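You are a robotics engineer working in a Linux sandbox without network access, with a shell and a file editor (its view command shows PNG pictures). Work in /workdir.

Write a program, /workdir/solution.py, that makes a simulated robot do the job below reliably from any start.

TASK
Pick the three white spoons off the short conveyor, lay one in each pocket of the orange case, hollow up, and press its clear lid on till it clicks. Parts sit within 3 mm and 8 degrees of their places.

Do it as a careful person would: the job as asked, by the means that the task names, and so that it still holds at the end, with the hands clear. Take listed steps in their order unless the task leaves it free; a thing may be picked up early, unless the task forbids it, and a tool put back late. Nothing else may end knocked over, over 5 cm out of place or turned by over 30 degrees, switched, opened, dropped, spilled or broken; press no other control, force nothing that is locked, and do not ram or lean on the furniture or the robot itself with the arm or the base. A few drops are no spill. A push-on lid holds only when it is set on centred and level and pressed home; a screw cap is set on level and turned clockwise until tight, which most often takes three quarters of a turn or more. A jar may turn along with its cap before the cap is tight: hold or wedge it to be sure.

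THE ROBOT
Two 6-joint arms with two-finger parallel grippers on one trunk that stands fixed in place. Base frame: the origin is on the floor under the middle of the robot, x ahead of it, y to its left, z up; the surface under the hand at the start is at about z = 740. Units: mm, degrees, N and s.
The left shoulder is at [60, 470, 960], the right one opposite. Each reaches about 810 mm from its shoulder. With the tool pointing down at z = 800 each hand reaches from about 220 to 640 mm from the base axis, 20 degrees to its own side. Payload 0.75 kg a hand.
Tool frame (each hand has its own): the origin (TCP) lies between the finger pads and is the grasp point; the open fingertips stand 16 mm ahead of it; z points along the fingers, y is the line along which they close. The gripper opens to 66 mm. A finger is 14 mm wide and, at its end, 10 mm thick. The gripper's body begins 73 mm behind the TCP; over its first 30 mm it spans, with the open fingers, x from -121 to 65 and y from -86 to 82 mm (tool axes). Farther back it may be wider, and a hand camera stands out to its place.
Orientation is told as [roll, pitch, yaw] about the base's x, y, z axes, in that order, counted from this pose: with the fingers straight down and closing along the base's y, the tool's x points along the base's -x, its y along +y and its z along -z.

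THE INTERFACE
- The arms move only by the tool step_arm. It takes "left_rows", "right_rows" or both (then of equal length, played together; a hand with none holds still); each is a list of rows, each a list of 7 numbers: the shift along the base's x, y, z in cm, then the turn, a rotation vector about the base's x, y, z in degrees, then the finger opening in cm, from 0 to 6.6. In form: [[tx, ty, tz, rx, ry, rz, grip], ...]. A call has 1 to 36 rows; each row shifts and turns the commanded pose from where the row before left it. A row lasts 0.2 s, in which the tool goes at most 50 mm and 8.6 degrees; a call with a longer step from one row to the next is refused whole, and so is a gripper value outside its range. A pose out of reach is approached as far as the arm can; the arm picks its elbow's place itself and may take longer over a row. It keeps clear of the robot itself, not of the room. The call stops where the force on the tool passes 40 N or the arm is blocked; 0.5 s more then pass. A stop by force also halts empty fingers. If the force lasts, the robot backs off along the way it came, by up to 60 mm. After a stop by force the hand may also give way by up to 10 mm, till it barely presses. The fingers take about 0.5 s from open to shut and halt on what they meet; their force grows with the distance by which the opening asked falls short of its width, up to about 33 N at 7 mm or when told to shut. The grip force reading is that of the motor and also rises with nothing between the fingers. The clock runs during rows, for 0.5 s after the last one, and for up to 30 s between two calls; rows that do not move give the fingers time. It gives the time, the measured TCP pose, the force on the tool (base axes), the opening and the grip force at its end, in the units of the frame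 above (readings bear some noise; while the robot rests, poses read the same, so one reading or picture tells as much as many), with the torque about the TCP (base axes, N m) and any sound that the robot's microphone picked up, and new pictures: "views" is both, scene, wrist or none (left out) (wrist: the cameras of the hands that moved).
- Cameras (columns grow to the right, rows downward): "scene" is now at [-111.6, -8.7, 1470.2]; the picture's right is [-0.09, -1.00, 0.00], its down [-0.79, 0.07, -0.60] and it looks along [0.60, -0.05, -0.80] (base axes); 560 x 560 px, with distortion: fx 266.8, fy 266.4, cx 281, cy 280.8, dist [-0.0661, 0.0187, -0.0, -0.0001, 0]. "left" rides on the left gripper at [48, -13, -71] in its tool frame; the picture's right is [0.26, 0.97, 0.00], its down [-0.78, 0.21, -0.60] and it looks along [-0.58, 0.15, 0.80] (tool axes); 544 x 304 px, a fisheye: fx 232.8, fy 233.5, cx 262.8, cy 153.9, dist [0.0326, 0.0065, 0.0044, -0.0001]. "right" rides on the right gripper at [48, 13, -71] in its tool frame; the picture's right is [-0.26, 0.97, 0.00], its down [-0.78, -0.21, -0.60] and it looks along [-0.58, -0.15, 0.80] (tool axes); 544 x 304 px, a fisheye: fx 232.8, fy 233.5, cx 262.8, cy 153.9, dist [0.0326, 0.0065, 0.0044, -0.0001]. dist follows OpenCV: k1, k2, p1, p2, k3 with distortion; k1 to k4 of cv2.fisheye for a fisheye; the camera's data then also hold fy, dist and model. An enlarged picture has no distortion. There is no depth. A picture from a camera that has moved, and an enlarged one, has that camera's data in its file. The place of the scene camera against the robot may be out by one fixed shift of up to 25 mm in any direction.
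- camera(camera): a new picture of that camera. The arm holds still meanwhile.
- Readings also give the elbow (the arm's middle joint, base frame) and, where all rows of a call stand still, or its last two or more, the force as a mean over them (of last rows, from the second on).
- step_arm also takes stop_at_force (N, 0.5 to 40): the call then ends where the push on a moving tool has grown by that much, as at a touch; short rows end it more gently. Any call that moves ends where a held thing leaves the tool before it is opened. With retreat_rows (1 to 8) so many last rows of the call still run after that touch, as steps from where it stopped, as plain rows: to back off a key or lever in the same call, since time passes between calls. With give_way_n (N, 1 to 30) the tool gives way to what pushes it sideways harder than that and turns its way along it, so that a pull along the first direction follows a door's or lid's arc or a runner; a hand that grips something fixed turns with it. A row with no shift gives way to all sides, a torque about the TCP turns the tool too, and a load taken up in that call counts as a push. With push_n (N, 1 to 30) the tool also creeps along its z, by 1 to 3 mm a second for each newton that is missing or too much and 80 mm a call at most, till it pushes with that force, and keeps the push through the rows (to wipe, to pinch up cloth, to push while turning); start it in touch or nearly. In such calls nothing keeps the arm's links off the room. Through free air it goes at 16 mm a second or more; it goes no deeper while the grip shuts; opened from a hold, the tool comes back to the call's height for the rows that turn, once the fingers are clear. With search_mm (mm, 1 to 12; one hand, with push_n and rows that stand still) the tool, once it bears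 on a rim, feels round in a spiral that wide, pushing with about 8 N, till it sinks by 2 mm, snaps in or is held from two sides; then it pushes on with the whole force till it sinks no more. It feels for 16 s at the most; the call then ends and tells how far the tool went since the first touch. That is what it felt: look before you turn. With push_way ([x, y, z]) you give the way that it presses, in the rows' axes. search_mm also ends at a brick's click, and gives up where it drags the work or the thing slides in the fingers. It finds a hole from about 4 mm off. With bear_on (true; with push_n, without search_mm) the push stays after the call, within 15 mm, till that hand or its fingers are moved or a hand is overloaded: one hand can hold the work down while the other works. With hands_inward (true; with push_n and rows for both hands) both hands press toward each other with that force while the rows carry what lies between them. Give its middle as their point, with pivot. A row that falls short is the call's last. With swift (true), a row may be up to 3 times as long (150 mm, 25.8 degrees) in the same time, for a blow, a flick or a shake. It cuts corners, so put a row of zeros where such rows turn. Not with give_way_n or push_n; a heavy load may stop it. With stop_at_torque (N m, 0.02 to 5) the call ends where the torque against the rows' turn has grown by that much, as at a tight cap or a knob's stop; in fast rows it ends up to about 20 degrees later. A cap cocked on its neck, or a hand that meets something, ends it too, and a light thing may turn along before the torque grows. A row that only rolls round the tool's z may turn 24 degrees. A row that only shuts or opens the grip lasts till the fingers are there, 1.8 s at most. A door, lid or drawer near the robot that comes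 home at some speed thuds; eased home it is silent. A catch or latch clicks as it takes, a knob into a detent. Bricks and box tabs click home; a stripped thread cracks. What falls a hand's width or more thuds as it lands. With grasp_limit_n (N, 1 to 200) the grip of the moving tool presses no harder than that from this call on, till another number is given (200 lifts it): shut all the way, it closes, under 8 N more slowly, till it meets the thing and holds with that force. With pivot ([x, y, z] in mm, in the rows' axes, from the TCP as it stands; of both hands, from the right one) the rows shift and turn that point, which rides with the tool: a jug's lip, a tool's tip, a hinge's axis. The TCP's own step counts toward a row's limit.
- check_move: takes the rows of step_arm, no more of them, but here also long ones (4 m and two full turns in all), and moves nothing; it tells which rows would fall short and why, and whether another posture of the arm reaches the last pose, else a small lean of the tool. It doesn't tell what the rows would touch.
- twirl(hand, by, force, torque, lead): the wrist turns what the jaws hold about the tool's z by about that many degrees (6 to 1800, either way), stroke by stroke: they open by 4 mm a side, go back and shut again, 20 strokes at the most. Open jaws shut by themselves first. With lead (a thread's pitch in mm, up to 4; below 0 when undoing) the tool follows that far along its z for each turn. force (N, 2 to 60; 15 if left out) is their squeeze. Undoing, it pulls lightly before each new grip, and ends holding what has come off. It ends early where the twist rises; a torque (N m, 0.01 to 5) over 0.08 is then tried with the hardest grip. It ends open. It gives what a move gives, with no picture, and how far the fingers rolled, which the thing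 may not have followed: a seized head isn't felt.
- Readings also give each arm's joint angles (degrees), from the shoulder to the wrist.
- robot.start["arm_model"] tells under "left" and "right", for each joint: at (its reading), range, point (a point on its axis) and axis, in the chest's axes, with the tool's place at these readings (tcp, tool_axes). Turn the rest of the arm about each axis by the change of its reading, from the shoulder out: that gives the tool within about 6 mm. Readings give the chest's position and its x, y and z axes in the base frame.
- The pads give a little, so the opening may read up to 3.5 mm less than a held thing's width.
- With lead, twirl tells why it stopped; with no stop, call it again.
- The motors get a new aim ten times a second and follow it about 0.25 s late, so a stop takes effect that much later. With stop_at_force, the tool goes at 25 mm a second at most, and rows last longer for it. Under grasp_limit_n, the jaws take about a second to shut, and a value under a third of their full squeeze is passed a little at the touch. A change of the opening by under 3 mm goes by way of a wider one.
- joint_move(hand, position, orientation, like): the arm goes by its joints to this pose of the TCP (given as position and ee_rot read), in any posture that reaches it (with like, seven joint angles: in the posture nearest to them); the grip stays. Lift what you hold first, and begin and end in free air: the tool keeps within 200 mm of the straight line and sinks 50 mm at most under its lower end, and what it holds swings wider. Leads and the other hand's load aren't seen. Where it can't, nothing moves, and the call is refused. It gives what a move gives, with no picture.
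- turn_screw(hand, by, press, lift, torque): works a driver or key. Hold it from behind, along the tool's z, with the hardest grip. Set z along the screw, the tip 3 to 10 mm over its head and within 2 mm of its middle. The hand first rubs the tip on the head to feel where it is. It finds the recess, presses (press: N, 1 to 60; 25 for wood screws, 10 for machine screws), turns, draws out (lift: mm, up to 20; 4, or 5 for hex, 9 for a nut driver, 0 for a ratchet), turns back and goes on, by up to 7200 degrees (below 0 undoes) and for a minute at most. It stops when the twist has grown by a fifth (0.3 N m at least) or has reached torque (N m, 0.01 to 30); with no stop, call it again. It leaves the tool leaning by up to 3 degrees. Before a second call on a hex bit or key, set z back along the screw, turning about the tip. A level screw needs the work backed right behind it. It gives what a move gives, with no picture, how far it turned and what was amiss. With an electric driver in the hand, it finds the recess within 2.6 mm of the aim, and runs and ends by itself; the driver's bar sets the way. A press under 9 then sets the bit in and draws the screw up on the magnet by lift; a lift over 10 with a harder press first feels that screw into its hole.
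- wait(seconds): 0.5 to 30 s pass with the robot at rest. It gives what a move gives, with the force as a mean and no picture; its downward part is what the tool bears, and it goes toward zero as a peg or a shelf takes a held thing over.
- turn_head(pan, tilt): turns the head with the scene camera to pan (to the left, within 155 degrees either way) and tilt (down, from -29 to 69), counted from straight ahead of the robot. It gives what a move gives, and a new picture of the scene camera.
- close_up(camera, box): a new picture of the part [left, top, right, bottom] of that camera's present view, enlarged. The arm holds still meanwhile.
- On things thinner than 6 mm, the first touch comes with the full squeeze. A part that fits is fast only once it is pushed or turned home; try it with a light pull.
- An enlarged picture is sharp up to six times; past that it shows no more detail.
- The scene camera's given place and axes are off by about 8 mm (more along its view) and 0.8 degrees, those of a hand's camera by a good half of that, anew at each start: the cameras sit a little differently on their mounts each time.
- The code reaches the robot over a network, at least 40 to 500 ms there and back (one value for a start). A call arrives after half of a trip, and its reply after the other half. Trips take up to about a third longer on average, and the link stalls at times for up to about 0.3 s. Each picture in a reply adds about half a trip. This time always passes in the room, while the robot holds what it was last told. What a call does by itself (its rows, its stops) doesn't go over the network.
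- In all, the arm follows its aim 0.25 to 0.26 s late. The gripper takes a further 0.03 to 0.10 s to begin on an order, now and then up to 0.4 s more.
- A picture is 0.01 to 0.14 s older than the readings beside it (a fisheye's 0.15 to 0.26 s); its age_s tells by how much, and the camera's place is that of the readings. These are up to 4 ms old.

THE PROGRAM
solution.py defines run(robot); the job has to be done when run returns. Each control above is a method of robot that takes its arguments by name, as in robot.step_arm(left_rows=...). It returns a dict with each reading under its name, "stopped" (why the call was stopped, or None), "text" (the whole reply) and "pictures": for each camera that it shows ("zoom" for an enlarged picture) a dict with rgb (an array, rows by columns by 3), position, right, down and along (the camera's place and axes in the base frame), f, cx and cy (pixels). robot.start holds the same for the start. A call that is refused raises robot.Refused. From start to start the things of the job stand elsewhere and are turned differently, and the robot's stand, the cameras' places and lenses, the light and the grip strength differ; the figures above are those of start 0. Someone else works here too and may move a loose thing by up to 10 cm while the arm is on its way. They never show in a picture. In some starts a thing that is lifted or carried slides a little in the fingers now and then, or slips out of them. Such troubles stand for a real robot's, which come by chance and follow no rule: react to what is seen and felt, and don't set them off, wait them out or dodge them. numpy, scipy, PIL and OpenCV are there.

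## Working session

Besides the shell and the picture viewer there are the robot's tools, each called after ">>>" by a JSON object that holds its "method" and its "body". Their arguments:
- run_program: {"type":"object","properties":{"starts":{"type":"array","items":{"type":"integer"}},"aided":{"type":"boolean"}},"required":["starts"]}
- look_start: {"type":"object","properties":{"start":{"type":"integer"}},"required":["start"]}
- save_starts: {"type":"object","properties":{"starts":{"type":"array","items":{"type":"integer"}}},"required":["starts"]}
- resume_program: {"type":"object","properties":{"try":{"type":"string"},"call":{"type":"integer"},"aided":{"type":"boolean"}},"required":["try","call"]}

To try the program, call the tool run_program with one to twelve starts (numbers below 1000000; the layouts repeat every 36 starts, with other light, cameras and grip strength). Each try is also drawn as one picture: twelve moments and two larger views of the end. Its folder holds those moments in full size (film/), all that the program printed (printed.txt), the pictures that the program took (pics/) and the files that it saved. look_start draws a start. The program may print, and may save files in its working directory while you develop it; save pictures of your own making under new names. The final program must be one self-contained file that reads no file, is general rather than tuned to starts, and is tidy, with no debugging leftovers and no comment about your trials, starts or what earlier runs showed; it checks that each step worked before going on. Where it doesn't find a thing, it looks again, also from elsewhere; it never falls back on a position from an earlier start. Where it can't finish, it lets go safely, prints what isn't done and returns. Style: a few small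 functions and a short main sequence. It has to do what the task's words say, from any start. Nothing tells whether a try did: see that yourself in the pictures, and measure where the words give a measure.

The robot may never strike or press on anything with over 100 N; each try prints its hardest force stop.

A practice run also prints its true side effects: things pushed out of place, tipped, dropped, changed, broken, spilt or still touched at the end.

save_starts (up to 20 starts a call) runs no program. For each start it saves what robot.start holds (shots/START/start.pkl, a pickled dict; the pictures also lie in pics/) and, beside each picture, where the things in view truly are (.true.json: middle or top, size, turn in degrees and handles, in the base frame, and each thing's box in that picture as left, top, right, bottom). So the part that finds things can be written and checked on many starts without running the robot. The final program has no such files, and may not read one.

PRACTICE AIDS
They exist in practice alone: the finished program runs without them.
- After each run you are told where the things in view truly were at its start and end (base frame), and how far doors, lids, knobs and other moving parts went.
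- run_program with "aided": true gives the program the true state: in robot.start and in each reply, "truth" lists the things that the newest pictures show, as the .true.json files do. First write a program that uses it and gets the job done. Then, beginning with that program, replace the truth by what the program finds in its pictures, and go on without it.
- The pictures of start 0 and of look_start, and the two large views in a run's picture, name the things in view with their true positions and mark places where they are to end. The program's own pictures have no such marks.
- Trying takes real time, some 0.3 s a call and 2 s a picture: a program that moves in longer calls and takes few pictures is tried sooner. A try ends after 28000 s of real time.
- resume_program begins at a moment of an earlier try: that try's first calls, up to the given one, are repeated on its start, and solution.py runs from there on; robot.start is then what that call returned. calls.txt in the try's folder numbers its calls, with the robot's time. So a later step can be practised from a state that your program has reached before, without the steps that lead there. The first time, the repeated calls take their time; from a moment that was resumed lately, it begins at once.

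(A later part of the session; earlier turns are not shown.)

```bash
cd /workdir/dev && cat job.py dbg.py
```

```text
# ---------------------------------------------------------------- choosing what to move, with which hand, to where

def pinches(point, depth, leans, rolls=(0,)):
    """Tool poses that pinch a thing across at a point with the fingertips `depth` below it, and a cost for each."""
    poses, costs = [], []
    for lean, flip, roll in product(leans, (0, 180), rolls):
        ahead = (depth - 5 * abs(np.sin(np.radians(lean)))) / np.cos(np.radians(lean)) - 17.3
        poses.append(frame(point, (roll, 0, 0)) @ turned(z=flip) @ turned(y=180 + lean) @ frame((-3, 0, ahead)))
        costs.append(((lean - 5) / 35) ** 2 + (roll / 3) ** 2)
    return np.array(poses), np.array(costs)


Part = namedtuple("Part", "name shape grasps grasp_costs opening release width squeeze footprint carry_height play")
A_SPOON = Part("spoon", SPOON, *pinches((3.5, 0, 7.6), 5.6, range(-30, 41, 10), (0, -4, 4, -8, 8)),
               48, 44, 33, 9, (42, 32), TRAVEL, (4, 1, 3, 3, 6, 3))
THE_LID = Part("lid", HANDLE, *pinches((0, 0, 27), 9, range(-30, 31, 10)),
               32, 40, 16, 200, (108, 58), 900, (4, .5, 4, .1, .1, .3))


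def free_spots(place, part, ground):
    """Places between the arms where the part would lie on bare belt or table."""
    xs, ys = (np.linspace(-half, half, half // 6 + 1) for half in part.footprint)
    choices = product(place.belt[0, 3] + np.arange(-200, 30, 12), range(-200, 201, 15), range(0, 360, 15))
    spots = np.array([frame((x, y, 0), (0, 0, yaw)) for x, y, yaw in choices])
    heights = ground(apply(spots, list(product(xs, ys, [0]))))
    spots[:, 2, 3] = heights[:, 0]
    spots = spots[(heights == TABLE).all(1) | (heights == BELT).all(1)]
    return np.random.default_rng(0).permutation(spots)[:500]


def plan(place, part, sources, goals):
    """The easiest arm, source, grasp and goal. In place of a goal's number comes a free spot if no grasp suits both."""
    ground = place.relief(with_lid=part is not THE_LID)

    def costs(poses):
        tools = np.array(poses)[:, None] @ part.grasps
        return np.array([strain(arm, tools, ground, part.carry_height) for arm in place.arms]) + part.grasp_costs / 2

    def carrying(ends):
        changes = np.array(sources)[:, None] - ends
        return (norm(changes[..., 0], axis=-1) / 10 + norm(changes[..., 3], axis=-1) / 1500)[..., None]

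    at_source, at_goal = costs(sources)[:, :, None], costs(goals)[:, None]
    total, spots = at_source + at_goal + carrying(goals), []
    if total.min() > 2.5 and len(spots := free_spots(place, part, ground)):
        at_spot = costs(spots)
        onward = (at_spot[:, :, None] + at_goal).min((0, 2, 3))
        total = np.concatenate([total, at_source + (at_spot + onward[:, None] + 1.5)[:, None] + carrying(spots)], 2)
    if not np.isfinite(total.min()):
        raise Setback(f"no hand reaches the {part.name} and its place")
    arm, source, goal, grasp = np.unravel_index(total.argmin(), total.shape)
    return place.arms[arm], sources[source], part.grasps[grasp], goal if goal < len(goals) else spots[goal - len(goals)]


# ---------------------------------------------------------------- handling

def spot(picture, shape, expected):
    """The thing's pose, if it lies near where it is expected."""
    seen = locate(picture, shape, expected[:3, 3], 30, LOOSE, yaw_of(expected) + np.arange(-20, 21, 10))
    if seen is None:
        raise Setback("a thing is no longer where it was")
    return seen


def confirm(picture, shape, expected, doubt=LOOSE, least=.42):
    """The thing's exact pose, if it lies where it is expected."""
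    seen, score = fit(picture, shape, expected, doubt, (18, 12, 8, 5, 3, 3))
    if score < least:
        raise Setback("a thing does not look as expected")
    return seen


def line_up(arm, grasp, case):
    """How the load sits in the fingers and where the case is, from one picture."""
    picture = arm.look()
    held = confirm(picture._replace(pose=arm.mount), arm.load.shape, inv(grasp), arm.load.play, .2)
    return inv(held), confirm(picture.without(arm.load.shape, arm.pose @ held, 8), CASE, case, FLAT)


def pick_up(place, arm, part, pose, grasp):
    arm.opening = part.opening
    arm.travel(overlook(pose @ grasp))
    pose = spot(arm.look(), part.shape, pose)
    arm.move(raised(lying(pose, pose[2, 3]) @ grasp, 20))
    pose = confirm(arm.look(), part.shape, pose)
    arm.settle(lying(pose, pose[2, 3]) @ grasp, tries=5)
    arm.grip(0, grasp_limit_n=part.squeeze)
    arm.load, arm.taken_from = part, arm.pose
    if abs(arm.width - part.width) > 4:
        let_go(arm)
        raise Setback(f"the fingers missed the {part.name}")
    if part is THE_LID and place.overhang(pose) > -15:
        arm.taken_from = frame((-20 - place.overhang(pose), 0, 0)) @ arm.pose
        arm.move(raised(arm.pose, 4))
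        arm.move(raised(arm.taken_from, 4), stride=6)


def let_go(arm):
    opening, arm.load = arm.load.release, None
    arm.grip(opening)
    arm.move(raised(arm.pose, 35))


def set_down(arm, tool):
    arm.travel(hovering(tool, arm.load.carry_height), arm.load.carry_height)
    try:
        arm.move(raised(tool, 14))
        arm.settle(raised(tool, 2), within=1.5, tries=2)
    finally:
        let_go(arm)


def put_back(place):
    """Return to where it was taken from whatever a hand still holds."""
    for arm in place.arms:
        if arm.load and arm.width > arm.load.width / 2:
            set_down(arm, arm.taken_from)
        arm.load = None


def lay_in(place, arm, grasp, pocket):
    """Lay the held spoon in a pocket and check that it has gone down into it."""
    arm.travel(overlook(place.case @ pocket @ grasp))
    grasp, case = line_up(arm, grasp, place.case)
    arm.move(raised(case @ pocket @ grasp, 25))
    grasp, case = line_up(arm, grasp, case)
    goal = case @ pocket @ frame((.4, 0, 0)) @ grasp
    arm.settle(raised(goal, 11), within=(.8, .8, 1.8, .7, .7, .8))
    arm.settle(raised(goal, 2.5), within=(1.2, 1.2, 2, 2, 2, 2), tries=3)
    let_go(arm)
    picture = arm.look()
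    goal = confirm(picture, CASE, case, FLAT) @ pocket
    miss = gap(goal, confirm(picture, SPOON, goal))
    if norm(miss[:2]) > 2.4 or norm(miss[2:] / (3, 6, 6, 6), np.inf) > 1:
        raise Setback("the spoon has not gone down into its pocket")


def hook_on(arm, case, tool, corner):
    """Lower one corner of the lid past the case's corner, draw the lid against it, and level it."""
    def at(offset, height, tilt):
        return case @ frame((*offset * corner, height), np.array([-3.2 * corner[1], 1.6 * corner[0], 0]) * tilt) @ tool

    arm.settle(at(3.5, 15, 1), within=(1, 1, 1.8, .7, .7, .6))
    arm.settle(at(3.5, 7, 1), within=1.5, tries=3)
    for goal in (at(-4, 6.5, 1), at(-5, 6.5, 1), at(-6.5, -1, 0)):
        arm.move(goal, stride=2)


def press(arm):
    """Press down until the lid clicks, and ease off again; tell whether it clicked."""
    clicked = False
    for force in (22, 30):
        if not clicked:
            arm.play(np.zeros((12, 6)), push_n=force, push_way=[0, 0, -1])
            clicked = "snap" in str(arm.reply.get("heard"))
    arm.play(np.zeros((10, 6)), push_n=2, push_way=[0, 0, -1])
    return clicked


def press_on(place, arm, grasp, seat):
    """Set the held lid on the case, by one corner after another until it sinks onto its seat, and press it home."""
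    case = place.case
    for corner in np.array([(1, 1), (-1, -1), (-1, 1), (1, -1)]) * np.sign(case[0, 1]):
        arm.travel(overlook(case @ seat @ grasp, THE_LID.carry_height), THE_LID.carry_height)
        grasp, case = line_up(arm, grasp, case)
        arm.move(raised(case @ seat @ grasp, 62))
        grasp, case = line_up(arm, grasp, case)
        hook_on(arm, case, seat @ grasp, corner)
        if gap(case @ seat @ grasp, arm.pose)[2] < 5.5 and press(arm):
            return let_go(arm)
    raise Setback("the lid does not click")


def draw_case_out(place):
    """Slide the case from under the conveyor's rail with closed fingers, so that the lid can be set on it."""
    between_pockets = frame((30 * np.sign(place.case[0, 0]), 0, POCKET_FLOOR), (0, 0, 90))
    arm, _, grasp, _ = plan(place, A_SPOON, [place.case @ between_pockets], [place.case @ between_pockets])
    arm.opening = 0
    arm.travel(overlook(place.case @ between_pockets @ grasp))
    case = confirm(arm.look().without(place.conveyor, place.belt), CASE, place.case, FLAT)
    arm.move(raised(case @ between_pockets @ grasp, 15))
    arm.settle(case @ between_pockets @ grasp, within=1.2, tries=4)
    pull = case[:3, 1] * -np.sign(case[0, 1])
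    arm.move(frame(pull * (10 + (place.overhang(place.case) + RAIL_GAP + 6) / 1.25)) @ arm.pose, stride=3)
    arm.move(frame(pull * -4 + (0, 0, 15)) @ arm.pose)


def bring(place, part, sources, goals, deliver):
    """Take one part to one of its places in the case and return that goal's number, or take it part of the way."""
    arm, source, grasp, goal = plan(place, part, sources, place.case @ goals)
    pick_up(place, arm, part, source, grasp)
    if np.ndim(goal):
        return set_down(arm, goal @ grasp)
    deliver(place, arm, grasp, goals[goal])
    return goal


# ---------------------------------------------------------------- the job

def advance(place):
    """Look at the table and take the next step; tell whether the job is done."""
    put_back(place)
    if not place.calibrated:
        calibrate(place)
    place.survey()
    if place.lacks_something():
        place.search()
    if place.lacks_something():
        raise Setback("the case, the lid or a white spoon is not to be seen")
    if place.closed and norm(gap(place.case, place.lid)[:2]) < 8:
        return True
    place.closed, empty = False, [k for k in range(3) if k not in place.filled]
    if place.overhang(place.case) > -RAIL_GAP:
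        draw_case_out(place)
    elif empty:
        goal = bring(place, A_SPOON, place.spoons, POCKETS[empty], lay_in)
        place.filled |= set() if goal is None else {empty[goal]}
    else:
        place.closed = bring(place, THE_LID, [place.lid], SEATS, press_on) is not None
    return False


def run(robot):
    place = Workplace(robot)
    for _ in range(30):
        try:
            if advance(place):
                print("Done: the three white spoons are in the case and its lid has clicked on.")
                return
        except (Setback, robot.Refused) as setback:
            print("Starting the step again:", setback)
    with suppress(Setback, robot.Refused):
        put_back(place)
        for arm in place.arms:
            arm.park()
    print(f"Not done: {len(place.filled)} of 3 spoons are in their pockets, and the lid is not pressed on.")

import pickle,time as _time,functools
LOG=[]; np.set_printoptions(suppress=True,precision=1,linewidth=200); TRUTH={}; SHOTS=[]
class Spy:
    def __init__(s,r): s._r=r; s.start=r.start; s.Refused=r.Refused; LOG.append(('start',{},r.start))
    def __getattr__(s,k):
        f=getattr(s._r,k)
        def g(**kw):
            r=f(**kw); LOG.append((k,kw,r))
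            if r.get('stopped') or r.get('heard'): print('  #',len(LOG)-1,r.get('time_s'),(r.get('stopped') or '')[:90],r.get('heard') or '')
            return r
        return g
def _tp(name,near=None):
    ts=[t for t in LOG[-1][2].get('truth',[]) if t['name']==name]
    if not ts: return None
    t=min(ts,key=lambda t:norm(np.subtract(t['centre'],near))) if near is not None else ts[0]
    return t
def _f(T): return f"({T[0,3]:.1f} {T[1,3]:.1f} {T[2,3]:.1f} y{yaw_of(T):.1f} r{np.degrees(np.arcsin(T[2,1])):.1f} p{np.degrees(np.arcsin(T[2,0])):.1f})"
def _t(t): return '' if t is None else f"true {t['centre']} y{t['yaw']} t{t['tilt']}"
def _name(sh): return 'long spoon' if sh is SPOON else 'case lid' if sh is HANDLE else 'spoon case'
def _wrap(name,after=None,before=None):
    f=globals()[name]
    def g(*a,**k):
        if before: before(*a,**k)
        r=f(*a,**k)
        if after: after(r,*a,**k)
        return r
    globals()[name]=g
_last=[None]; _fits=[]
_wrap('fit',lambda r,*a,**k:(_last.__setitem__(0,r),_fits.append(r)))
def _seen(r,p,sh,ex,*a):
    _last[0]=next((f for f in _fits[::-1] if f[0] is r),_last[0])
    if KEEP: SHOTS.append((len(LOG)-1,p,sh,r))
    if p.pose[2,3]<500: print(f'    {len(LOG)-1} held {_name(sh)}',gap(ex,r),f'{_last[0][1]:.2f}',_t(_tp(_name(sh),LOG[-1][2]['pictures']['zoom']['position'])))
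    else: print(f'    {len(LOG)-1} {_name(sh)}',_f(r),'d',gap(ex,r)[[0,1,2,5]],f'{_last[0][1]:.2f}',_t(_tp(_name(sh),r[:3,3])))
KEEP=False
def _watch(name):
    f=globals()[name]
    def g(p,sh,ex,*a):
        try: r=f(p,sh,ex,*a)
        except Setback:
            print(f'    {len(LOG)-1} FAILED',name,_name(sh),'expected',_f(ex),'last',_f(_fits[-1][0]),f'{_fits[-1][1]:.2f}',_t(_tp(_name(sh),ex[:3,3])))
            if KEEP: SHOTS.append((len(LOG)-1,p,sh,_fits[-1][0]))
            raise
        _seen(r,p,sh,ex); return r
    globals()[name]=g
_watch('spot'); _watch('confirm')
def _now(): return next(r['time_s'] for _,_,r in LOG[::-1] if 'time_s' in r)
_sv=Workplace.survey
def _survey(s):
    _sv(s); print('survey',len(LOG)-1,_now(),'case',s.case is not None and _f(s.case),'lid',s.lid is not None and _f(s.lid),[tuple(T[:3,3].round().astype(int).tolist()) for T in s.spoons],s.filled)
Workplace.survey=_survey
_wrap('plan',lambda r,place,part,*a:print(f"plan {len(LOG)-1} {part.name} {r[0].name} from {_f(r[1])} lean {np.degrees(np.arcsin(r[2][2,0])):.0f} roll {np.degrees(np.arcsin(r[2][2,1])):.0f} to {_f(r[3]) if np.ndim(r[3]) else r[3]}"))
_wrap('calibrate',lambda r,place:print('calibrated',len(LOG)-1,[a.offsets for a in place.arms],[gap(a.given_mount,a.mount) for a in place.arms]))
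_wrap('pick_up',lambda r,place,arm,*a:print('    gripped',len(LOG)-1,arm.width,arm.reply[arm.name+'_gripper_force']))
def _rel():
    c,l=_tp('spoon case'),_tp('case lid')
    if c and l: return _t(c)+' lid '+str(np.subtract(l['centre'],c['centre']))+f" {(l['yaw']-c['yaw']+90)%180-90} t{l['tilt']}"
_wrap('hook_on',lambda r,arm,case,tool,corner:print('    hooked',len(LOG)-1,corner,gap(case@tool,arm.pose),arm.reply[arm.name+'_ft_force'],_rel()))
_wrap('press',lambda r,arm:print('    pressed',len(LOG)-1,r,arm.reply[arm.name+'_ft_force'],_rel()))
_run=run
def run(robot):
    robot=Spy(robot)
    try: _run(robot)
    finally:
        if not KEEP: pickle.dump(LOG,open('log.pkl','wb'))
```

```bash
cd /workdir/dev && cat t16.py t17.py rp.py sh.py ps.py lg.py mv.py; ls ../runs; du -sh ../runs; df -h /workdir | tail -1
```

```text
"""calibration replay with prints: t16.py RUN n"""
import sys,pickle
d=f'/workdir/runs/{sys.argv[1]}'
exec(open('/workdir/dev/sh.py').read().split("if __name__=='__main__':\n    S=")[0])
exec(open(d+'/solution.py').read().split('import pickle,time')[0])
class Replay:
    class Refused(Exception): pass
    def __init__(s,L): s.L=L; s.i=0; s.start=L[0][2]
    def __getattr__(s,k):
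        def g(**kw):
            s.i+=1; assert s.L[s.i][0]==k,(s.i,k,s.L[s.i][0]); return s.L[s.i][2]
        return g
L=pickle.load(open(d+'/log.pkl','rb'))[:int(sys.argv[2])]; R=Replay(L); out=[]; REC=[]
_fit=fit
def fit(p,sh,*a,**k):
    r=_fit(p,sh,*a,**k); REC.append(r); return r
_loc=locate
def locate(p,sh,*a):
    REC.clear(); r=_loc(p,sh,*a); T,sc=max(REC,key=lambda f:f[1],default=(None,0))
    print(R.i,r is not None,[round(f[1],2) for f in REC],None if T is None else gap(frame((0,0,740)),lying(T,T[2,3]))[[0,1,2,5]],None if T is None else np.degrees(T[2,:2]),'cam',p.pose[:3,3].round())
    if p.pose[2,3]<1300: out.append(label(draw(p,[(sh,T)],1),R.i))
    return r
_ls=least_squares
def least_squares(*a,**k):
    r=_ls(*a,**k); print(r.x); print(r.fun[:-12].reshape(-1,6).round(1),np.percentile(abs(r.fun),92)); return r
place=Workplace(R)
for k in range(3):
    try: calibrate(place); break
    except Setback as e: print(e,[gap(a.given_mount,a.mount) for a in place.arms])
    except IndexError: break
print([t for t in L[0][2]['truth'] if t['name']=='spoon case'])
mont(out[:12],4,480,'/workdir/pics/m.png')
"""finger fits over runs"""
exec(open('/workdir/dev/sh.py').read().split("if __name__=='__main__':\n    S=")[0])
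import glob,os
def finger_shots(run):
    f=f'/workdir/runs/{run}/fing.pkl'
    if not os.path.exists(f):
        L=pickle.load(open(f'/workdir/runs/{run}/log.pkl','rb')); o=[]; st=L[0][2]
        for i,(k,kw,r) in enumerate(L[:14]):
            if k=='close_up' and kw['camera']!='scene' and r['pictures']['zoom']['along'][2]>-.45:
                h=kw['camera']; o.append((h,r['pictures']['zoom'],L[i-1][2][h+'_gripper_width'],inv(rd(st,h))@camera_pose(st['pictures'][h])))
        pickle.dump(o,open(f,'wb'))
    return pickle.load(open(f,'rb'))
if __name__=='__main__':
  out=[]
  for run_ in sys.argv[1:]:
    for h,d,w,M in finger_shots(run_):
        p=mk(d,white_balance(d['rgb']))._replace(pose=M)
        fs=[fit(p,fingers(w),frame(M[:3,2]*k),(6,6,6,.6,.6,.6),(24,16,10,6,3,3)) for k in(-12,0,12)]
        T,sc=max(fs,key=lambda f:f[1]); print(run_,h,w,d['f'],[round(float(f[1]),2) for f in fs],gap(M,inv(T)@M),M[:3,3])
        T,sc=fit(p,fingers(w)._replace(tint=lambda rgb:-rgb.mean(2)/255),T,(6,6,6,.6,.6,.6),(3,3)); print('      refined',round(sc,2),gap(M,inv(T)@M))
        out.append(label(draw(p,[(fingers(w),T)],1.2),run_[-2:]+h))
  mont(out[:9],3,640,'/workdir/pics/m.png')
"""python3 rp.py RUN : replay with the solution that ran, cache the shots and the poses"""
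import sys,pickle,os,io,contextlib
sys.path.insert(0,'/workdir/dev')
run_=sys.argv[1]; d=f'/workdir/runs/{run_}'
exec(open(d+'/solution.py').read())
class Replay:
    class Refused(Exception): pass
    def __init__(s,L): s.L=L; s.i=0; s.start=L[0][2]
    def __getattr__(s,k):
        def g(**kw):
            s.i+=1; assert s.L[s.i][0]==k,(s.i,k,s.L[s.i][0]); return s.L[s.i][2]
        return g
KEEP=True
L=pickle.load(open(d+'/log.pkl','rb'))[:int(sys.argv[2]) if len(sys.argv)>2 else None]; ARMS={}; POSES={}; GOAL=[None]
_wrap_look=Arm.look
def _look(a):
    p=_wrap_look(a); ARMS[len(LOG)-1]=dict(name=a.name,pose=a.pose,mount=a.mount,width=a.width,pic=tuple(p),truth=LOG[-1][2].get('truth',[]),joints=a.joints); return p
Arm.look=_look
_rd=Arm.read
def _read(a,r):
    _rd(a,r); POSES[len(LOG)-1]=dict(name=a.name,pose=a.pose,width=a.width,force=r[a.name+'_ft_force'],goal=GOAL[0],opening=a.opening,truth=r.get('truth',[]),joints=a.joints,reading=a.reading,offsets=a.offsets)
Arm.read=_read
_st=Arm.settle
def _settle(a,g,*b,**k):
    GOAL[0]=g
    try: return _st(a,g,*b,**k)
    finally: GOAL[0]=None
Arm.settle=_settle
try:
    with contextlib.redirect_stdout(io.StringIO()): run(Replay(L))
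except (AssertionError,IndexError) as e: print('stopped',e)
for n,p,sh,T in SHOTS: ARMS[n].setdefault('fits',[]).append(('spoon' if sh is SPOON else 'handle' if sh is HANDLE else 'case', p.pose[2,3]<500, T))
pickle.dump(ARMS,open(d+'/shots.pkl','wb')); pickle.dump(POSES,open(d+'/poses.pkl','wb'))
exec(open('/workdir/dev/t1.py').read().split("if __name__")[0]+open('/workdir/dev/world.py').read()+open('/workdir/dev/job.py').read())
SH=dict(spoon=SPOON,handle=HANDLE,case=CASE)
def shots(run): return pickle.load(open(f'/workdir/runs/{run}/shots.pkl','rb'))
def pic(s): return Picture(*s['pic'])
def fits(s): return [(SH[k],s['pose']@T if held else T) for k,held,T in s.get('fits',[])]
def label(im,t): cv2.putText(im,str(t),(5,40),0,1.3,(0,255,255),2); return im
if __name__=='__main__':
    S=shots(sys.argv[1]); ns=list(map(int,sys.argv[2:]))
    mont([label(draw(pic(S[n]),fits(S[n]),1),n) for n in ns],min(len(ns),4 if len(ns)>6 else 3),480 if len(ns)>6 else 620,'/workdir/pics/m.png')
"""python3 ps.py RUN [a b]: settle steps with fingertip heights"""
exec(open('/workdir/dev/sh.py').read().split("if __name__=='__main__':\n    S=")[0])
np.set_printoptions(precision=1)
P=pickle.load(open(f'/workdir/runs/{sys.argv[1]}/poses.pkl','rb')); a,b=map(int,sys.argv[2:4]) if len(sys.argv)>2 else (0,9999); prev=None
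for n,s in P.items():
    if a<=n<b and (len(sys.argv)>2 or s['goal'] is not None or (prev and prev['goal'] is not None)):
        tips=[apply(s['pose'],f[:4])[:,2].min() for f in fingers(s['width']).solids]
        near=[f"{t['name'][-4:]}{[int(v) for v in t['centre']]} {t['yaw']:.0f} t{t['tilt']}" for t in s['truth'] if 'yaw' in t and (norm(t['centre'][:2]-s['pose'][:2,3])<35 or (t['name']=='spoon case' and norm(t['centre'][:2]-s['pose'][:2,3])<100))]
        print(n,s['name'][0],s['pose'][:3,3],'tips',np.array(tips),'err',None if s['goal'] is None else gap(s['goal'],s['pose']),s['force'],s['width'],*near)
    prev=s
import pickle,sys
L=pickle.load(open(f'/workdir/runs/{sys.argv[1]}/log.pkl','rb'))
import numpy as np
for a,b in zip(sys.argv[2::2],sys.argv[3::2]):
  for i in range(int(a),min(len(L),int(b))):
    k,kw,r=L[i]; h='left' if 'left_rows' in kw else 'right'
    if k!='step_arm': print(i,k,kw.get('camera')); continue
    tr=r.get('truth',[]); p=np.array(r[h+'_position'])
    near=[t for t in tr if 'yaw' in t and (np.linalg.norm(t['centre'][:2]-p[:2])<45 or t['name']=='spoon case')]
    print(i,h[0],len(kw[h+'_rows']),(np.sum(kw[h+'_rows'],0)[:3]*10).round(1),r[h+'_position'],r[h+'_ft_force'],'w',r[h+'_gripper_width'],r['stopped'] or '',r.get('heard') or '',*[f"{t['name'][-4:]}{[int(v) for v in t['centre']]} {t['yaw']:.0f} t{t['tilt']}" for t in near])
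"""where things moved: python3 mv.py RUN [name]"""
import pickle,sys,numpy as np
L=pickle.load(open(f'/workdir/runs/{sys.argv[1]}/log.pkl','rb')); seen={}
for i,(k,kw,r) in enumerate(L):
    for t in r.get('truth',[]):
        if 'yaw' not in t or (len(sys.argv)>2 and sys.argv[2] not in t['name']): continue
        key=(t['name'],*t['centre'])
        if not any(k[0]==key[0] and np.linalg.norm(np.subtract(k[1:],key[1:]))<2 for k in seen):
            h='left' if 'left_rows' in kw else 'right'
            print(i,k,t['name'],t['centre'],t['yaw'],t['tilt'],h,r.get(h+'_position'))
        seen[key]=i
002_start1
004_start0
005_start1
006_start1
007_start1
007_start15
007_start19
008_start1
009_start3
009_start30
009_start33
010_start1
011_start1
012_start1
013_start1
014_start1
015_start1
016_start1
017_start1
018_start1
019_start1
019_start9
020_start108
020_start115
020_start116
020_start119
020_start120
020_start122
020_start125
020_start136
020_start138
020_start139
020_start141
020_start143
021_start37
022_start36
022_start38
022_start39
022_start47
2.7G	../runs
/dev/vda        252G  4.4G   77G   6% /
```

```bash
cd /workdir/dev && cat t9.py t7.py t18.py; cat e14.py e13.py; cat ../runs/022_start39/printed.txt | head -90
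```

```text
exec(open('/workdir/dev/t4.py').read().split("if __name__=='__main__':\n  for n")[0])
src=open('/workdir/dev/job.py').read().replace("    arm, source, goal, grasp = np.unravel","    globals()['COST']=total.min()\n    arm, source, goal, grasp = np.unravel"); exec(src)
def scene2(n):
    p=scene(n); cx=p.belt[0,3]; ys=[T[1,3] for T in p.scorched]; sc=[T for T in p.scorched if abs(yaw_of(T)-38)<3][0]; cy=round((sc[1,3]-95)/50)*50
    if len(p.scorched)<2: p.scorched.append(frame((cx,cy-200,810),(0,0,-160)))
    p.belt=frame((cx-9,cy,TABLE)); p.conveyor=Shape([box(67,325,0,78,25)],None); p.spoons=list(p.white); p.filled=set()
    return p
def bare(p):
    g=np.array([(x,y,810) for x in np.arange(-54,55,1.)+p.belt[0,3] for y in np.arange(-270,271,1.)+p.belt[1,3]])
    for T in p.spoons+p.scorched:
        q=apply(inv(T),g); g=g[((q[:,0]/38)**2+(q[:,1]/20)**2>1)|(abs(q[:,2])>5)]
    p.bare_belt=g
def desc(part,G):
    k=[i for i,g in enumerate(part.grasps) if g is G or np.allclose(g,G)][0]; z=G[:3,2]; x=G[:3,0]
    return f"lean{np.degrees(np.arcsin(x[2])):.0f}"+(f" roll{np.degrees(np.arcsin(G[2,1])):.0f}" if abs(G[2,1])>.01 else '')
f=lambda T:(int(T[0,3]),int(T[1,3]),int(T[2,3]),int(yaw_of(T)))
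if __name__=='__main__':
 for n in map(int,sys.argv[1:]) if len(sys.argv)>1 else range(36):
    p=scene2(n); o=[]; t0=time.time(); C0=p.case
    if p.overhang(p.case)>-10:
        while p.overhang(p.case)>-14:
            sx=np.sign(p.case[0,0]); sy=-np.sign(p.case[0,1]); p.case=p.case@frame((0,.81*sy,0),(0,0,sx*sy*57.3/156))
        o.append(f'drag {gap(C0,p.case)[[0,1,5]].round()}')
    for k in range(12):
        bare(p); free=[k for k in range(3) if k not in p.filled]
        try:
          if free:
            a,S,G,g=plan(p,A_SPOON,p.spoons,p.case@POCKETS[free]); p.spoons=[T for T in p.spoons if T is not S]
            if np.ndim(g): p.spoons.append(g); o.append(f'{a.name[0]} {desc(A_SPOON,G)} {COST:.1f} {f(S)}->{f(g)}')
            else: p.filled.add(free[g]); o.append(f'{a.name[0]} {desc(A_SPOON,G)} {COST:.1f}')
          else:
            a,S,G,g=plan(p,THE_LID,[p.lid],p.case@SEATS if 'SEATS' in globals() else p.case@np.array([frame((0,0,15),(0,0,y)) for y in(0,180)]))
            o.append(f'LID {a.name[0]} {desc(THE_LID,G)} {COST:.1f}'+(f'{f(S)}->{f(g)}' if np.ndim(g) else ''))
            if np.ndim(g): p.lid=g
            else: break
        except Setback as e: o.append('FAIL '+str(e)+str([f(T) for T in p.spoons])); break
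    print(n,' | '.join(o),[len(viewpoints(a,p.case[:3,3],p.relief(),5)) for a in p.arms],round(time.time()-t0))
exec(open('/workdir/dev/t3.py').read().split("if __name__=='__main__':\n    print(layout")[0])
out=[]
def truths(L):
    tr={}
    for _,_,r in L:
        for t in r.get('truth',[]):
            if 'yaw' in t: tr[t['name'],tuple(np.round(np.array(t['centre'])/9))]=t
    return list(tr.values())
def world(f):
    L=pickle.load(open(f+'/log.pkl','rb')); robot=Replay(L); tr=truths(L)
    place=Workplace(robot); seen=place.find_case(place.overview(),ROUGH)
    C=[t for t in tr if t['name']=='spoon case'][0]; C=frame((*C['centre'][:2],740),(0,0,C['yaw']))
    place.head_fix=C@inv(seen); robot.i-=2
    t0=time.time(); place.survey(); t0=time.time()-t0; robot.i-=2; top=place.overview()
    return place,top,tr,t0
if __name__=='__main__':
  for f in sorted(glob.glob(f'/workdir/runs/{sys.argv[1]}_start*')):
    place,top,tr,t0=world(f)
    o=[]; things=[(CASE,place.case),(HANDLE,place.lid)]+[(SPOON,T) for T in place.spoons]
    for sh,T in things:
        if T is None: o.append(None); continue
        t=min(tr,key=lambda t:norm(t['centre'][:2]-T[:2,3])); o.append(t['name'][5:9]+str((T[:2,3]-t['centre'][:2]).round().astype(int).tolist()+[round((yaw_of(T)-t['yaw']+180)%360-180)]))
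    print(f[-3:],*o,place.belt[:2,3].round(),round(place.overhang(place.case)),round(place.overhang(place.lid)),round(t0,1))
    im=draw(top,things,1)[150:1050,40:520]; cv2.putText(im,f[-3:],(5,25),0,1,(0,255,255),2); out.append(im)
  cv2.imwrite('/workdir/pics/m.png',cv2.resize(np.vstack([np.hstack(out[i:i+6]) for i in range(0,12,6)]),None,fx=.66,fy=.66,interpolation=cv2.INTER_AREA))
"""overview pictures of a run: t18.py RUN n..  (n = call of the 2nd close-up)"""
exec(open('/workdir/dev/sh.py').read().split("if __name__=='__main__':\n    S=")[0])
L=pickle.load(open(f'/workdir/runs/{sys.argv[1]}/log.pkl','rb'))
class Replay:
    def __init__(s,L): s.L=L; s.i=0; s.start=L[0][2]
    def __getattr__(s,k):
        def g(**kw):
            s.i+=1; assert s.L[s.i][0]==k,(s.i,k,s.L[s.i][0]); return s.L[s.i][2]
        return g
Arm.park=lambda a:None
R=Replay(L); place=Workplace(R); first=next(i for i,c in enumerate(L) if c[0]=='close_up' and c[1]['camera']=='scene'); R.i=first-1
C=[t for t in L[0][2]['truth'] if t['name']=='spoon case'][0]; C=frame((*C['centre'][:2],740),(0,0,C['yaw']))
place.head_fix=C@inv(place.find_case(place.overview(),ROUGH)); REC=[]; _fit=fit; out=[]
def fit(p,sh,*a,**k):
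    r=_fit(p,sh,*a,**k); REC.append((sh,r)); return r
for n in map(int,sys.argv[2:]):
    R.i=n-2; REC.clear(); place.survey(); R.i=n-2; top=place.overview()
    for sh,(T,sc) in REC:
        if sc>.25 or sh is not SPOON: print(n,'spoon' if sh is SPOON else 'lid' if sh is HANDLE else 'case',T[:3,3].round(1),round(yaw_of(T)),round(sc,2))
    print([(t['name'],t['centre'],t['yaw'],t['tilt']) for t in L[n][2]['truth']+L[n-1][2]['truth'] if 'yaw' in t])
    things=[(CASE,place.case),(HANDLE,place.lid)]+[(SPOON,T) for T in place.spoons]
    out.append(label(np.ascontiguousarray(draw(top,things,2)[400:2000,100:1040]),n))
cv2.imwrite('/workdir/pics/m.png',np.hstack(out))
def run(robot):
    robot=Spy(robot)
    try:
        arms=[Arm(robot,'left'),Arm(robot,'right')]
        place=Workplace(robot,arms)
        place.overview()
    finally: pickle.dump(LOG,open('log.pkl','wb'))
def run(robot):
    robot=Spy(robot)
    try:
        arms=[Arm(robot,'left'),Arm(robot,'right')]
        for a in arms: a.measure_camera(); a.park(); print(gap(a.given_mount,a.mount),a.gains)
        place=Workplace(robot,arms)
        calibrate(place); print([a.offsets for a in arms],gap(np.eye(4),place.fix))
        place.survey()
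        for sh,T in place.things(): print(None if T is None else (T[:3,3].round(1),round(yaw_of(T),1)))
    finally: pickle.dump(LOG,open('log.pkl','wb'))
calibrated 36 [array([-1.7, -0.4,  0. ,  5. , -0.1, -1.1]), array([-0.4, -0.3,  0.6,  0.4,  1. , -2. ])] [array([ 1.4, -1.9,  0.6, -0.4,  0.5,  0. ]), array([ 0. , -0.5, 10.8,  0.1,  0.3,  0.5])]
survey 38 101.0 case (387.4 164.6 740.0 y-91.4 r0.1 p0.0) lid (375.3 -137.7 740.0 y90.6 r-0.0 p-0.0) [(552, 25, 810), (542, 108, 810), (530, 359, 810)] set()
plan 38 spoon left from (530.2 358.5 809.9 y-42.1 r-0.0 p-0.0) lean -0 roll 0 to 0
    40 long spoon (533.6 359.3 811.8 y-49.9 r-0.1 p0.5) d [ 3.4  0.8  1.9 -7.7] 0.70 true [532.0, 363.0, 814.0] y-51.0 t7
    42 long spoon (533.3 359.0 812.0 y-50.5 r-0.3 p1.1) d [-0.3 -0.3  0.2 -0.6] 0.87 true [532.0, 363.0, 814.0] y-51.0 t7
    gripped 48 32.9 7.5
    51 held long spoon [ 1.2 -0.2  1.4  1.3 -4.5 -0. ] 0.57 true [390.0, 228.0, 863.0] y-2.0 t6
    51 spoon case (388.7 163.9 739.0 y-90.6 r0.1 p0.0) d [ 1.3 -0.7 -1.   0.8] 0.60 true [386.0, 166.0, 750.0] y-91.0 t0
    53 held long spoon [ 0.1 -0.1  0.1  1.2 -1.4  0.2] 0.87 true [383.0, 227.0, 781.0] y-1.0 t3
    53 spoon case (388.7 164.8 739.6 y-91.1 r0.1 p0.0) d [ 0.   0.9  0.5 -0.4] 0.62 true [386.0, 166.0, 750.0] y-91.0 t0
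    61 spoon case (389.7 159.1 739.3 y-91.4 r0.1 p0.0) d [ 1.  -5.8 -0.3 -0.4] 0.56 true [387.0, 161.0, 750.0] y-92.0 t0
    61 long spoon (392.5 220.6 754.1 y0.3 r-0.0 p-0.0) d [1.3 1.5 0.9 1.8] 0.92 true [390.0, 223.0, 758.0] y0.0 t0
survey 65 142.6 case (388.6 159.2 740.0 y-91.9 r0.1 p0.1) lid (375.3 -137.7 740.0 y90.6 r-0.0 p-0.0) [(552, 25, 810), (542, 108, 810)] {0}
plan 65 spoon left from (541.6 108.2 810.0 y-83.7 r0.0 p0.0) lean 10 roll 0 to 1
    67 long spoon (544.7 107.1 810.4 y-83.3 r-0.0 p0.2) d [ 3.  -1.   0.5  0.4] 0.77 true [544.0, 109.0, 814.0] y-83.0 t0
    69 long spoon (544.9 106.8 810.2 y-83.2 r-0.1 p0.3) d [ 0.2 -0.3 -0.3  0.1] 0.73 true [544.0, 109.0, 814.0] y-83.0 t0
    gripped 75 32.8 7.5
    79 held long spoon [-0.9  0.1  0.8 -0.3  0.1  0.4] 0.75 true [368.0, 103.0, 868.0] y-3.0 t2
    79 spoon case (387.6 158.4 740.0 y-91.4 r0.1 p0.0) d [-1.  -0.8 -0.1  0.5] 0.87 true [387.0, 161.0, 750.0] y-92.0 t0
    81 held long spoon [ 0.1 -0.   0.1 -0.4  0.2 -0.1] 0.80 true [387.0, 103.0, 786.0] y-2.0 t1
    81 spoon case (386.9 157.9 738.7 y-91.4 r0.1 p0.0) d [-0.6 -0.5 -1.2  0. ] 0.83 true [387.0, 161.0, 750.0] y-92.0 t0
    90 spoon case (386.9 158.1 738.7 y-91.5 r0.1 p0.0) d [ 0.   0.2 -0.1 -0.2] 0.74 true [387.0, 161.0, 750.0] y-92.0 t0
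    90 long spoon (384.6 98.0 752.9 y-1.6 r-0.1 p0.3) d [-0.7 -0.1  0.2 -0.1] 0.74 true [384.0, 100.0, 758.0] y-2.0 t0
survey 95 195.9 case (388.5 159.3 740.0 y-91.9 r0.1 p0.0) lid (375.3 -137.7 740.0 y90.5 r-0.0 p-0.0) [(552, 25, 810)] {0, 2}
plan 95 spoon left from (552.2 25.0 810.0 y162.5 r-0.0 p-0.0) lean 30 roll 0 to (388.5 25.0 740.0 y180.0 r0.0 p0.0)
    98 long spoon (554.9 21.4 809.5 y162.6 r0.1 p0.1) d [ 2.7 -3.6 -0.5  0.1] 0.71 true [554.0, 24.0, 814.0] y162.0 t0
    100 long spoon (554.9 21.2 809.1 y162.6 r0.2 p0.1) d [ 0.  -0.2 -0.4 -0. ] 0.76 true [554.0, 24.0, 814.0] y162.0 t0
    gripped 106 33.0 8.0
survey 117 241.0 case (388.5 159.3 740.0 y-91.9 r0.1 p0.0) lid (375.3 -137.7 740.0 y90.6 r-0.0 p-0.0) [(389, 27, 740)] {0, 2}
plan 117 spoon left from (389.2 27.3 740.0 y179.2 r-0.0 p0.0) lean -0 roll 0 to 0
    120 long spoon (388.6 24.0 739.4 y179.2 r0.1 p-0.1) d [-0.6 -3.3 -0.6 -0. ] 0.88 true [388.0, 26.0, 744.0] y179.0 t0
    122 long spoon (388.1 23.9 738.0 y179.2 r0.2 p-0.4) d [-0.5 -0.1 -1.4  0.1] 0.90 true [388.0, 26.0, 744.0] y179.0 t0
    gripped 128 33.2 7.7
    131 held long spoon [ 2.2  0.  -0.3  0.3  0.3 -0.2] 0.78 true [384.0, 160.0, 865.0] y-2.0 t3
    131 spoon case (388.8 159.0 740.1 y-91.6 r0.1 p0.0) d [ 0.2 -0.2  0.1  0.3] 0.73 true [387.0, 161.0, 750.0] y-92.0 t0
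    133 held long spoon [ 0.1 -0.  -0.1  0.   0.1 -0.1] 0.93 true [386.0, 162.0, 785.0] y-2.0 t0
    133 spoon case (389.4 159.1 739.1 y-91.6 r0.1 p0.0) d [ 0.7  0.1 -1.   0. ] 0.71 true [387.0, 161.0, 750.0] y-92.0 t0
    140 spoon case (389.5 159.1 739.3 y-91.7 r0.1 p0.0) d [ 0.   0.   0.2 -0.1] 0.73 true [387.0, 161.0, 750.0] y-92.0 t0
    140 long spoon (389.1 159.4 753.9 y-2.0 r0.1 p0.1) d [-0.4  0.3  0.6 -0.4] 0.84 true [386.0, 161.0, 758.0] y-2.0 t0
survey 144 290.9 case (388.4 159.3 740.0 y-91.9 r0.2 p0.0) lid (375.3 -137.7 740.0 y90.5 r-0.0 p-0.0) [] {0, 1, 2}
plan 144 lid right from (375.3 -137.7 740.0 y90.5 r-0.0 p-0.0) lean 10 roll 0 to (364.5 -50.0 740.0 y90.0 r0.0 p0.0)
    146 case lid (371.3 -142.1 738.6 y89.8 r-0.2 p-0.0) d [-4.  -4.4 -1.3 -0.8] 0.86 true [373.0, -141.0, 757.0] y90.0 t0
    148 case lid (370.9 -142.6 738.0 y90.5 r-0.3 p0.0) d [-0.4 -0.4 -0.6  0.7] 0.90 true [373.0, -141.0, 757.0] y90.0 t0
    gripped 153 15.4 32.9
survey 164 328.7 case (388.4 159.3 740.1 y-91.9 r0.2 p0.0) lid (367.6 -49.0 740.0 y90.0 r-0.0 p0.0) [] {0, 1, 2}
plan 164 lid left from (367.6 -49.0 740.0 y90.0 r-0.0 p0.0) lean 10 roll 0 to 1
    166 case lid (367.4 -52.2 738.6 y90.2 r-0.3 p-0.1) d [-0.3 -3.2 -1.4  0.2] 0.86 true [366.0, -51.0, 757.0] y90.0 t0
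    168 case lid (367.1 -51.9 737.1 y90.0 r-0.2 p0.0) d [-0.3  0.3 -1.5 -0.1] 0.90 true [366.0, -51.0, 757.0] y90.0 t0
    gripped 174 15.2 33.0
    177 held case lid [ 0.2  0.2 -0.1  0.  -0.   0. ] 0.91 true [388.0, 179.0, 900.0] y88.0 t1
    177 spoon case (387.7 159.2 736.3 y-91.6 r0.2 p0.0) d [-0.7 -0.  -3.7  0.4] 0.68 true [387.0, 161.0, 750.0] y-92.0 t0
    179 held case lid [ 0.1  0.1  0.  -0.  -0.   0. ] 0.87 true [386.0, 160.0, 831.0] y88.0 t0
    179 spoon case (387.5 159.7 736.7 y-91.6 r0.2 p0.0) d [-0.2  0.4  0.3 -0. ] 0.51 true [387.0, 161.0, 750.0] y-92.0 t0
    hooked 186 [1. 1.] [-5.4  6.   1.4 -0.1 -0.1  0.2] [6.0, -4.1, -3.2] true [381.0, 167.0, 750.0] y-92.0 t0 lid [-1.  0. 22.] 0.0 t0
  # 187 368.3  snap
    pressed 188 True [1.3, 0.2, 6.2] true [382.0, 164.0, 751.0] y-91.0 t0 lid [ 0.  0. 20.] 0.0 t0
survey 194 380.8 case False lid (392.5 167.1 740.0 y90.0 r-0.0 p0.0) [] {0, 1, 2}
Starting the step again: the case, the lid or a white spoon is not to be seen
survey 206 408.9 case False lid (392.5 167.1 740.0 y90.0 r-0.0 p0.0) [] {0, 1, 2}
Starting the step again: the case, the lid or a white spoon is not to be seen
survey 218 435.7 case False lid (392.4 167.1 740.0 y89.8 r-0.0 p0.0) [] {0, 1, 2}
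Starting the step again: the case, the lid or a white spoon is not to be seen
survey 230 463.9 case False lid (392.5 167.1 740.0 y89.8 r-0.0 p0.0) [] {0, 1, 2}
Starting the step again: the case, the lid or a white spoon is not to be seen
survey 242 492.1 case False lid (392.5 167.1 740.0 y89.9 r-0.0 p0.0) [] {0, 1, 2}
Starting the step again: the case, the lid or a white spoon is not to be seen
survey 254 520.1 case False lid (392.5 167.1 740.0 y89.8 r-0.0 p0.0) [] {0, 1, 2}
Starting the step again: the case, the lid or a white spoon is not to be seen
survey 266 548.0 case False lid (392.4 167.1 740.0 y90.0 r-0.0 p0.0) [] {0, 1, 2}
Starting the step again: the case, the lid or a white spoon is not to be seen
survey 278 575.6 case False lid (392.5 167.1 740.0 y89.9 r-0.0 p0.0) [] {0, 1, 2}
Starting the step again: the case, the lid or a white spoon is not to be seen
survey 290 601.5 case False lid (392.6 167.1 740.0 y89.7 r-0.0 p0.0) [] {0, 1, 2}
Starting the step again: the case, the lid or a white spoon is not to be seen
survey 302 629.0 case False lid (392.5 167.1 740.0 y89.6 r-0.0 p0.0) [] {0, 1, 2}
Starting the step again: the case, the lid or a white spoon is not to be seen
survey 314 655.4 case False lid (392.5 167.1 740.0 y89.8 r-0.0 p0.0) [] {0, 1, 2}
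Starting the step again: the case, the lid or a white spoon is not to be seen
survey 326 682.9 case False lid (392.4 167.1 740.0 y89.9 r-0.0 p0.0) [] {0, 1, 2}
Starting the step again: the case, the lid or a white spoon is not to be seen
survey 338 710.8 case False lid (392.5 167.1 740.0 y89.7 r-0.0 p0.0) [] {0, 1, 2}
Starting the step again: the case, the lid or a white spoon is not to be seen
survey 350 738.5 case False lid (392.4 167.1 740.0 y89.8 r-0.0 p0.0) [] {0, 1, 2}
Starting the step again: the case, the lid or a white spoon is not to be seen
survey 362 766.5 case False lid (392.4 167.1 740.0 y90.1 r-0.0 p0.0) [] {0, 1, 2}
Starting the step again: the case, the lid or a white spoon is not to be seen
survey 374 795.5 case False lid (392.5 167.1 740.0 y89.6 r-0.0 p0.0) [] {0, 1, 2}
Starting the step again: the case, the lid or a white spoon is not to be seen
survey 386 823.5 case False lid (392.4 167.1 740.0 y90.0 r-0.0 p0.0) [] {0, 1, 2}
Starting the step again: the case, the lid or a white spoon is not to be seen
```

```bash
cd /workdir && ls runs/022_start39 runs/022_start39/film | head -50; ls start0/pics; ls shots | head -50; cat dev/t1.py dev/t4.py; cd dev; python3 sh.py 022_start39 40 42 53 61 148 179
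```

```text
runs/022_start39:
calls.txt
film
film.png
fing.pkl
log.pkl
pics
poses.pkl
printed.txt
shots.pkl
solution.py

runs/022_start39/film:
00_0s.png
01_47s.png
02_80s.png
03_133s.png
04_170s.png
05_253s.png
06_317s.png
07_452s.png
08_567s.png
09_786s.png
10_922s.png
11_1044s.png
000_left.json
000_left.png
000_right.json
000_right.png
000_scene.json
000_scene.png
0
1
10
11
12
13
14
15
16
17
18
19
2
20
21
22
23
24
25
26
27
28
29
3
30
31
32
33
34
35
4
5
6
7
8
9
import sys; sys.path.insert(0,'/workdir/dev')
exec(open('/workdir/dev/geo.py').read()+open('/workdir/dev/see.py').read()+open('/workdir/dev/arm.py').read())
import pickle,time
from mont import mont
np.set_printoptions(suppress=True,precision=2,linewidth=200)
def draw(p,items,k=1.5):
    im=np.clip(p.rgb[...,::-1]*(.5+.5*p.clear[...,None])+[40,0,0]*(1-p.clear[...,None]),0,255).astype(np.uint8); im=cv2.resize(im,None,fx=k,fy=k,interpolation=cv2.INTER_CUBIC)
    for sh,T in items:
        if T is None: continue
        for V in [p.outline(s,T) for s in sh.solids]+list(sh.faces): cv2.polylines(im,[np.round(np.clip((p.pixels(apply(T,V))+.5)*k-.5,-2e4,2e4)*16).astype(np.int32)],True,(0,255,0),1,cv2.LINE_AA,4)
    return im
def mk(d,g=1): 
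    rgb=np.float32(d['rgb']*g); return Picture(rgb,np.ones_like(rgb[...,0]),camera_pose(d),d['f'],np.array([d['cx'],d['cy']]))
def rd(last,h): return frame(last[h+'_position'],Rotation.from_euler('xyz',last[h+'_ee_rot'],degrees=True).as_rotvec(degrees=True))@turned(y=180)
if __name__=='__main__':
  out=[]
  for s in(1,19,15):
    for tag,r,last,cmd in pickle.load(open(f'/workdir/runs/007_start{s}/log.pkl','rb')):
        if tag.startswith('fing') and 'zoom' in r['pictures']:
            d=r['pictures']['zoom']; h=min(('left','right'),key=lambda h:norm(np.subtract(d['position'],last[h+'_position']))); w=last[h+'_gripper_width']
            g=white_balance(d['rgb']); p=mk(d,g); p=p._replace(pose=inv(rd(last,h))@p.pose); t=time.time()
            fs=[fit(p,fingers(w),frame(p.pose[:3,2]*k),(6,6,6,.6,.6,.6),(24,16,10,6,3,3)) for k in(-12,0,12)]
            T,sc=max(fs,key=lambda f:f[1]); print(s,h,w,g,[round(f[1],2) for f in fs],gap(p.pose,inv(T)@p.pose),round(time.time()-t,2))
            if w>60: out.append(draw(p.without(fingers(w,72),T,5),[(fingers(w),T)]))
  mont(out[:6],3,450,'/workdir/pics/m.png')
exec(open('/workdir/dev/t3.py').read().split("if __name__=='__main__':\n    print(layout")[0])
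def things(s):
    out={}
    for f in glob.glob(f'/workdir/shots/{s}/pics/*.true.json'):
        for t in json.load(open(f))['things']: out[(t['name'],tuple(t['centre']))]=t
    return list(out.values())
class Fake:
    def __init__(s,n): s.start=pickle.load(open(f'/workdir/shots/{n}/start.pkl','rb'))
def scene(n):
    robot=Fake(n); arms=[Arm(robot,'left'),Arm(robot,'right')]
    place=Workplace.__new__(Workplace); place.arms=arms; place.robot=robot; place.case=place.lid=None; place.white=[]; place.scorched=[]
    for t in [t for t in things(n) if 'yaw' in t]:
        T=frame((*t['centre'][:2],t.get('foot_top_z',[810])[0]),(0,0,t['yaw']))
        if t['name']=='spoon case': place.case=T
        elif t['name']=='case lid': place.lid=T
        elif t['name']=='long spoon': place.white.append(T)
        elif 'scorched' in t['name']: place.scorched.append(T)
    sp=np.array([T[:3,3] for T in place.white+place.scorched]); cx=round(np.median(sp[:,0])/50)*50
    place.belt=frame((cx,(sp[:,1].min()+sp[:,1].max())/2,BELT)); place.belt_reach=290
    return place
if __name__=='__main__':
  for n in range(36):
    p=scene(n); f=lambda T: None if T is None else (int(T[0,3]),int(T[1,3]),int(yaw_of(T)))
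    print(n,'case',f(p.case),'lid',f(p.lid),'belt',p.belt[:2,3],[f(T) for T in p.white],len(p.scorched),[len(viewpoints(a,p.case[:3,3],p.relief(),18)) for a in p.arms] if p.case is not None else None)
```

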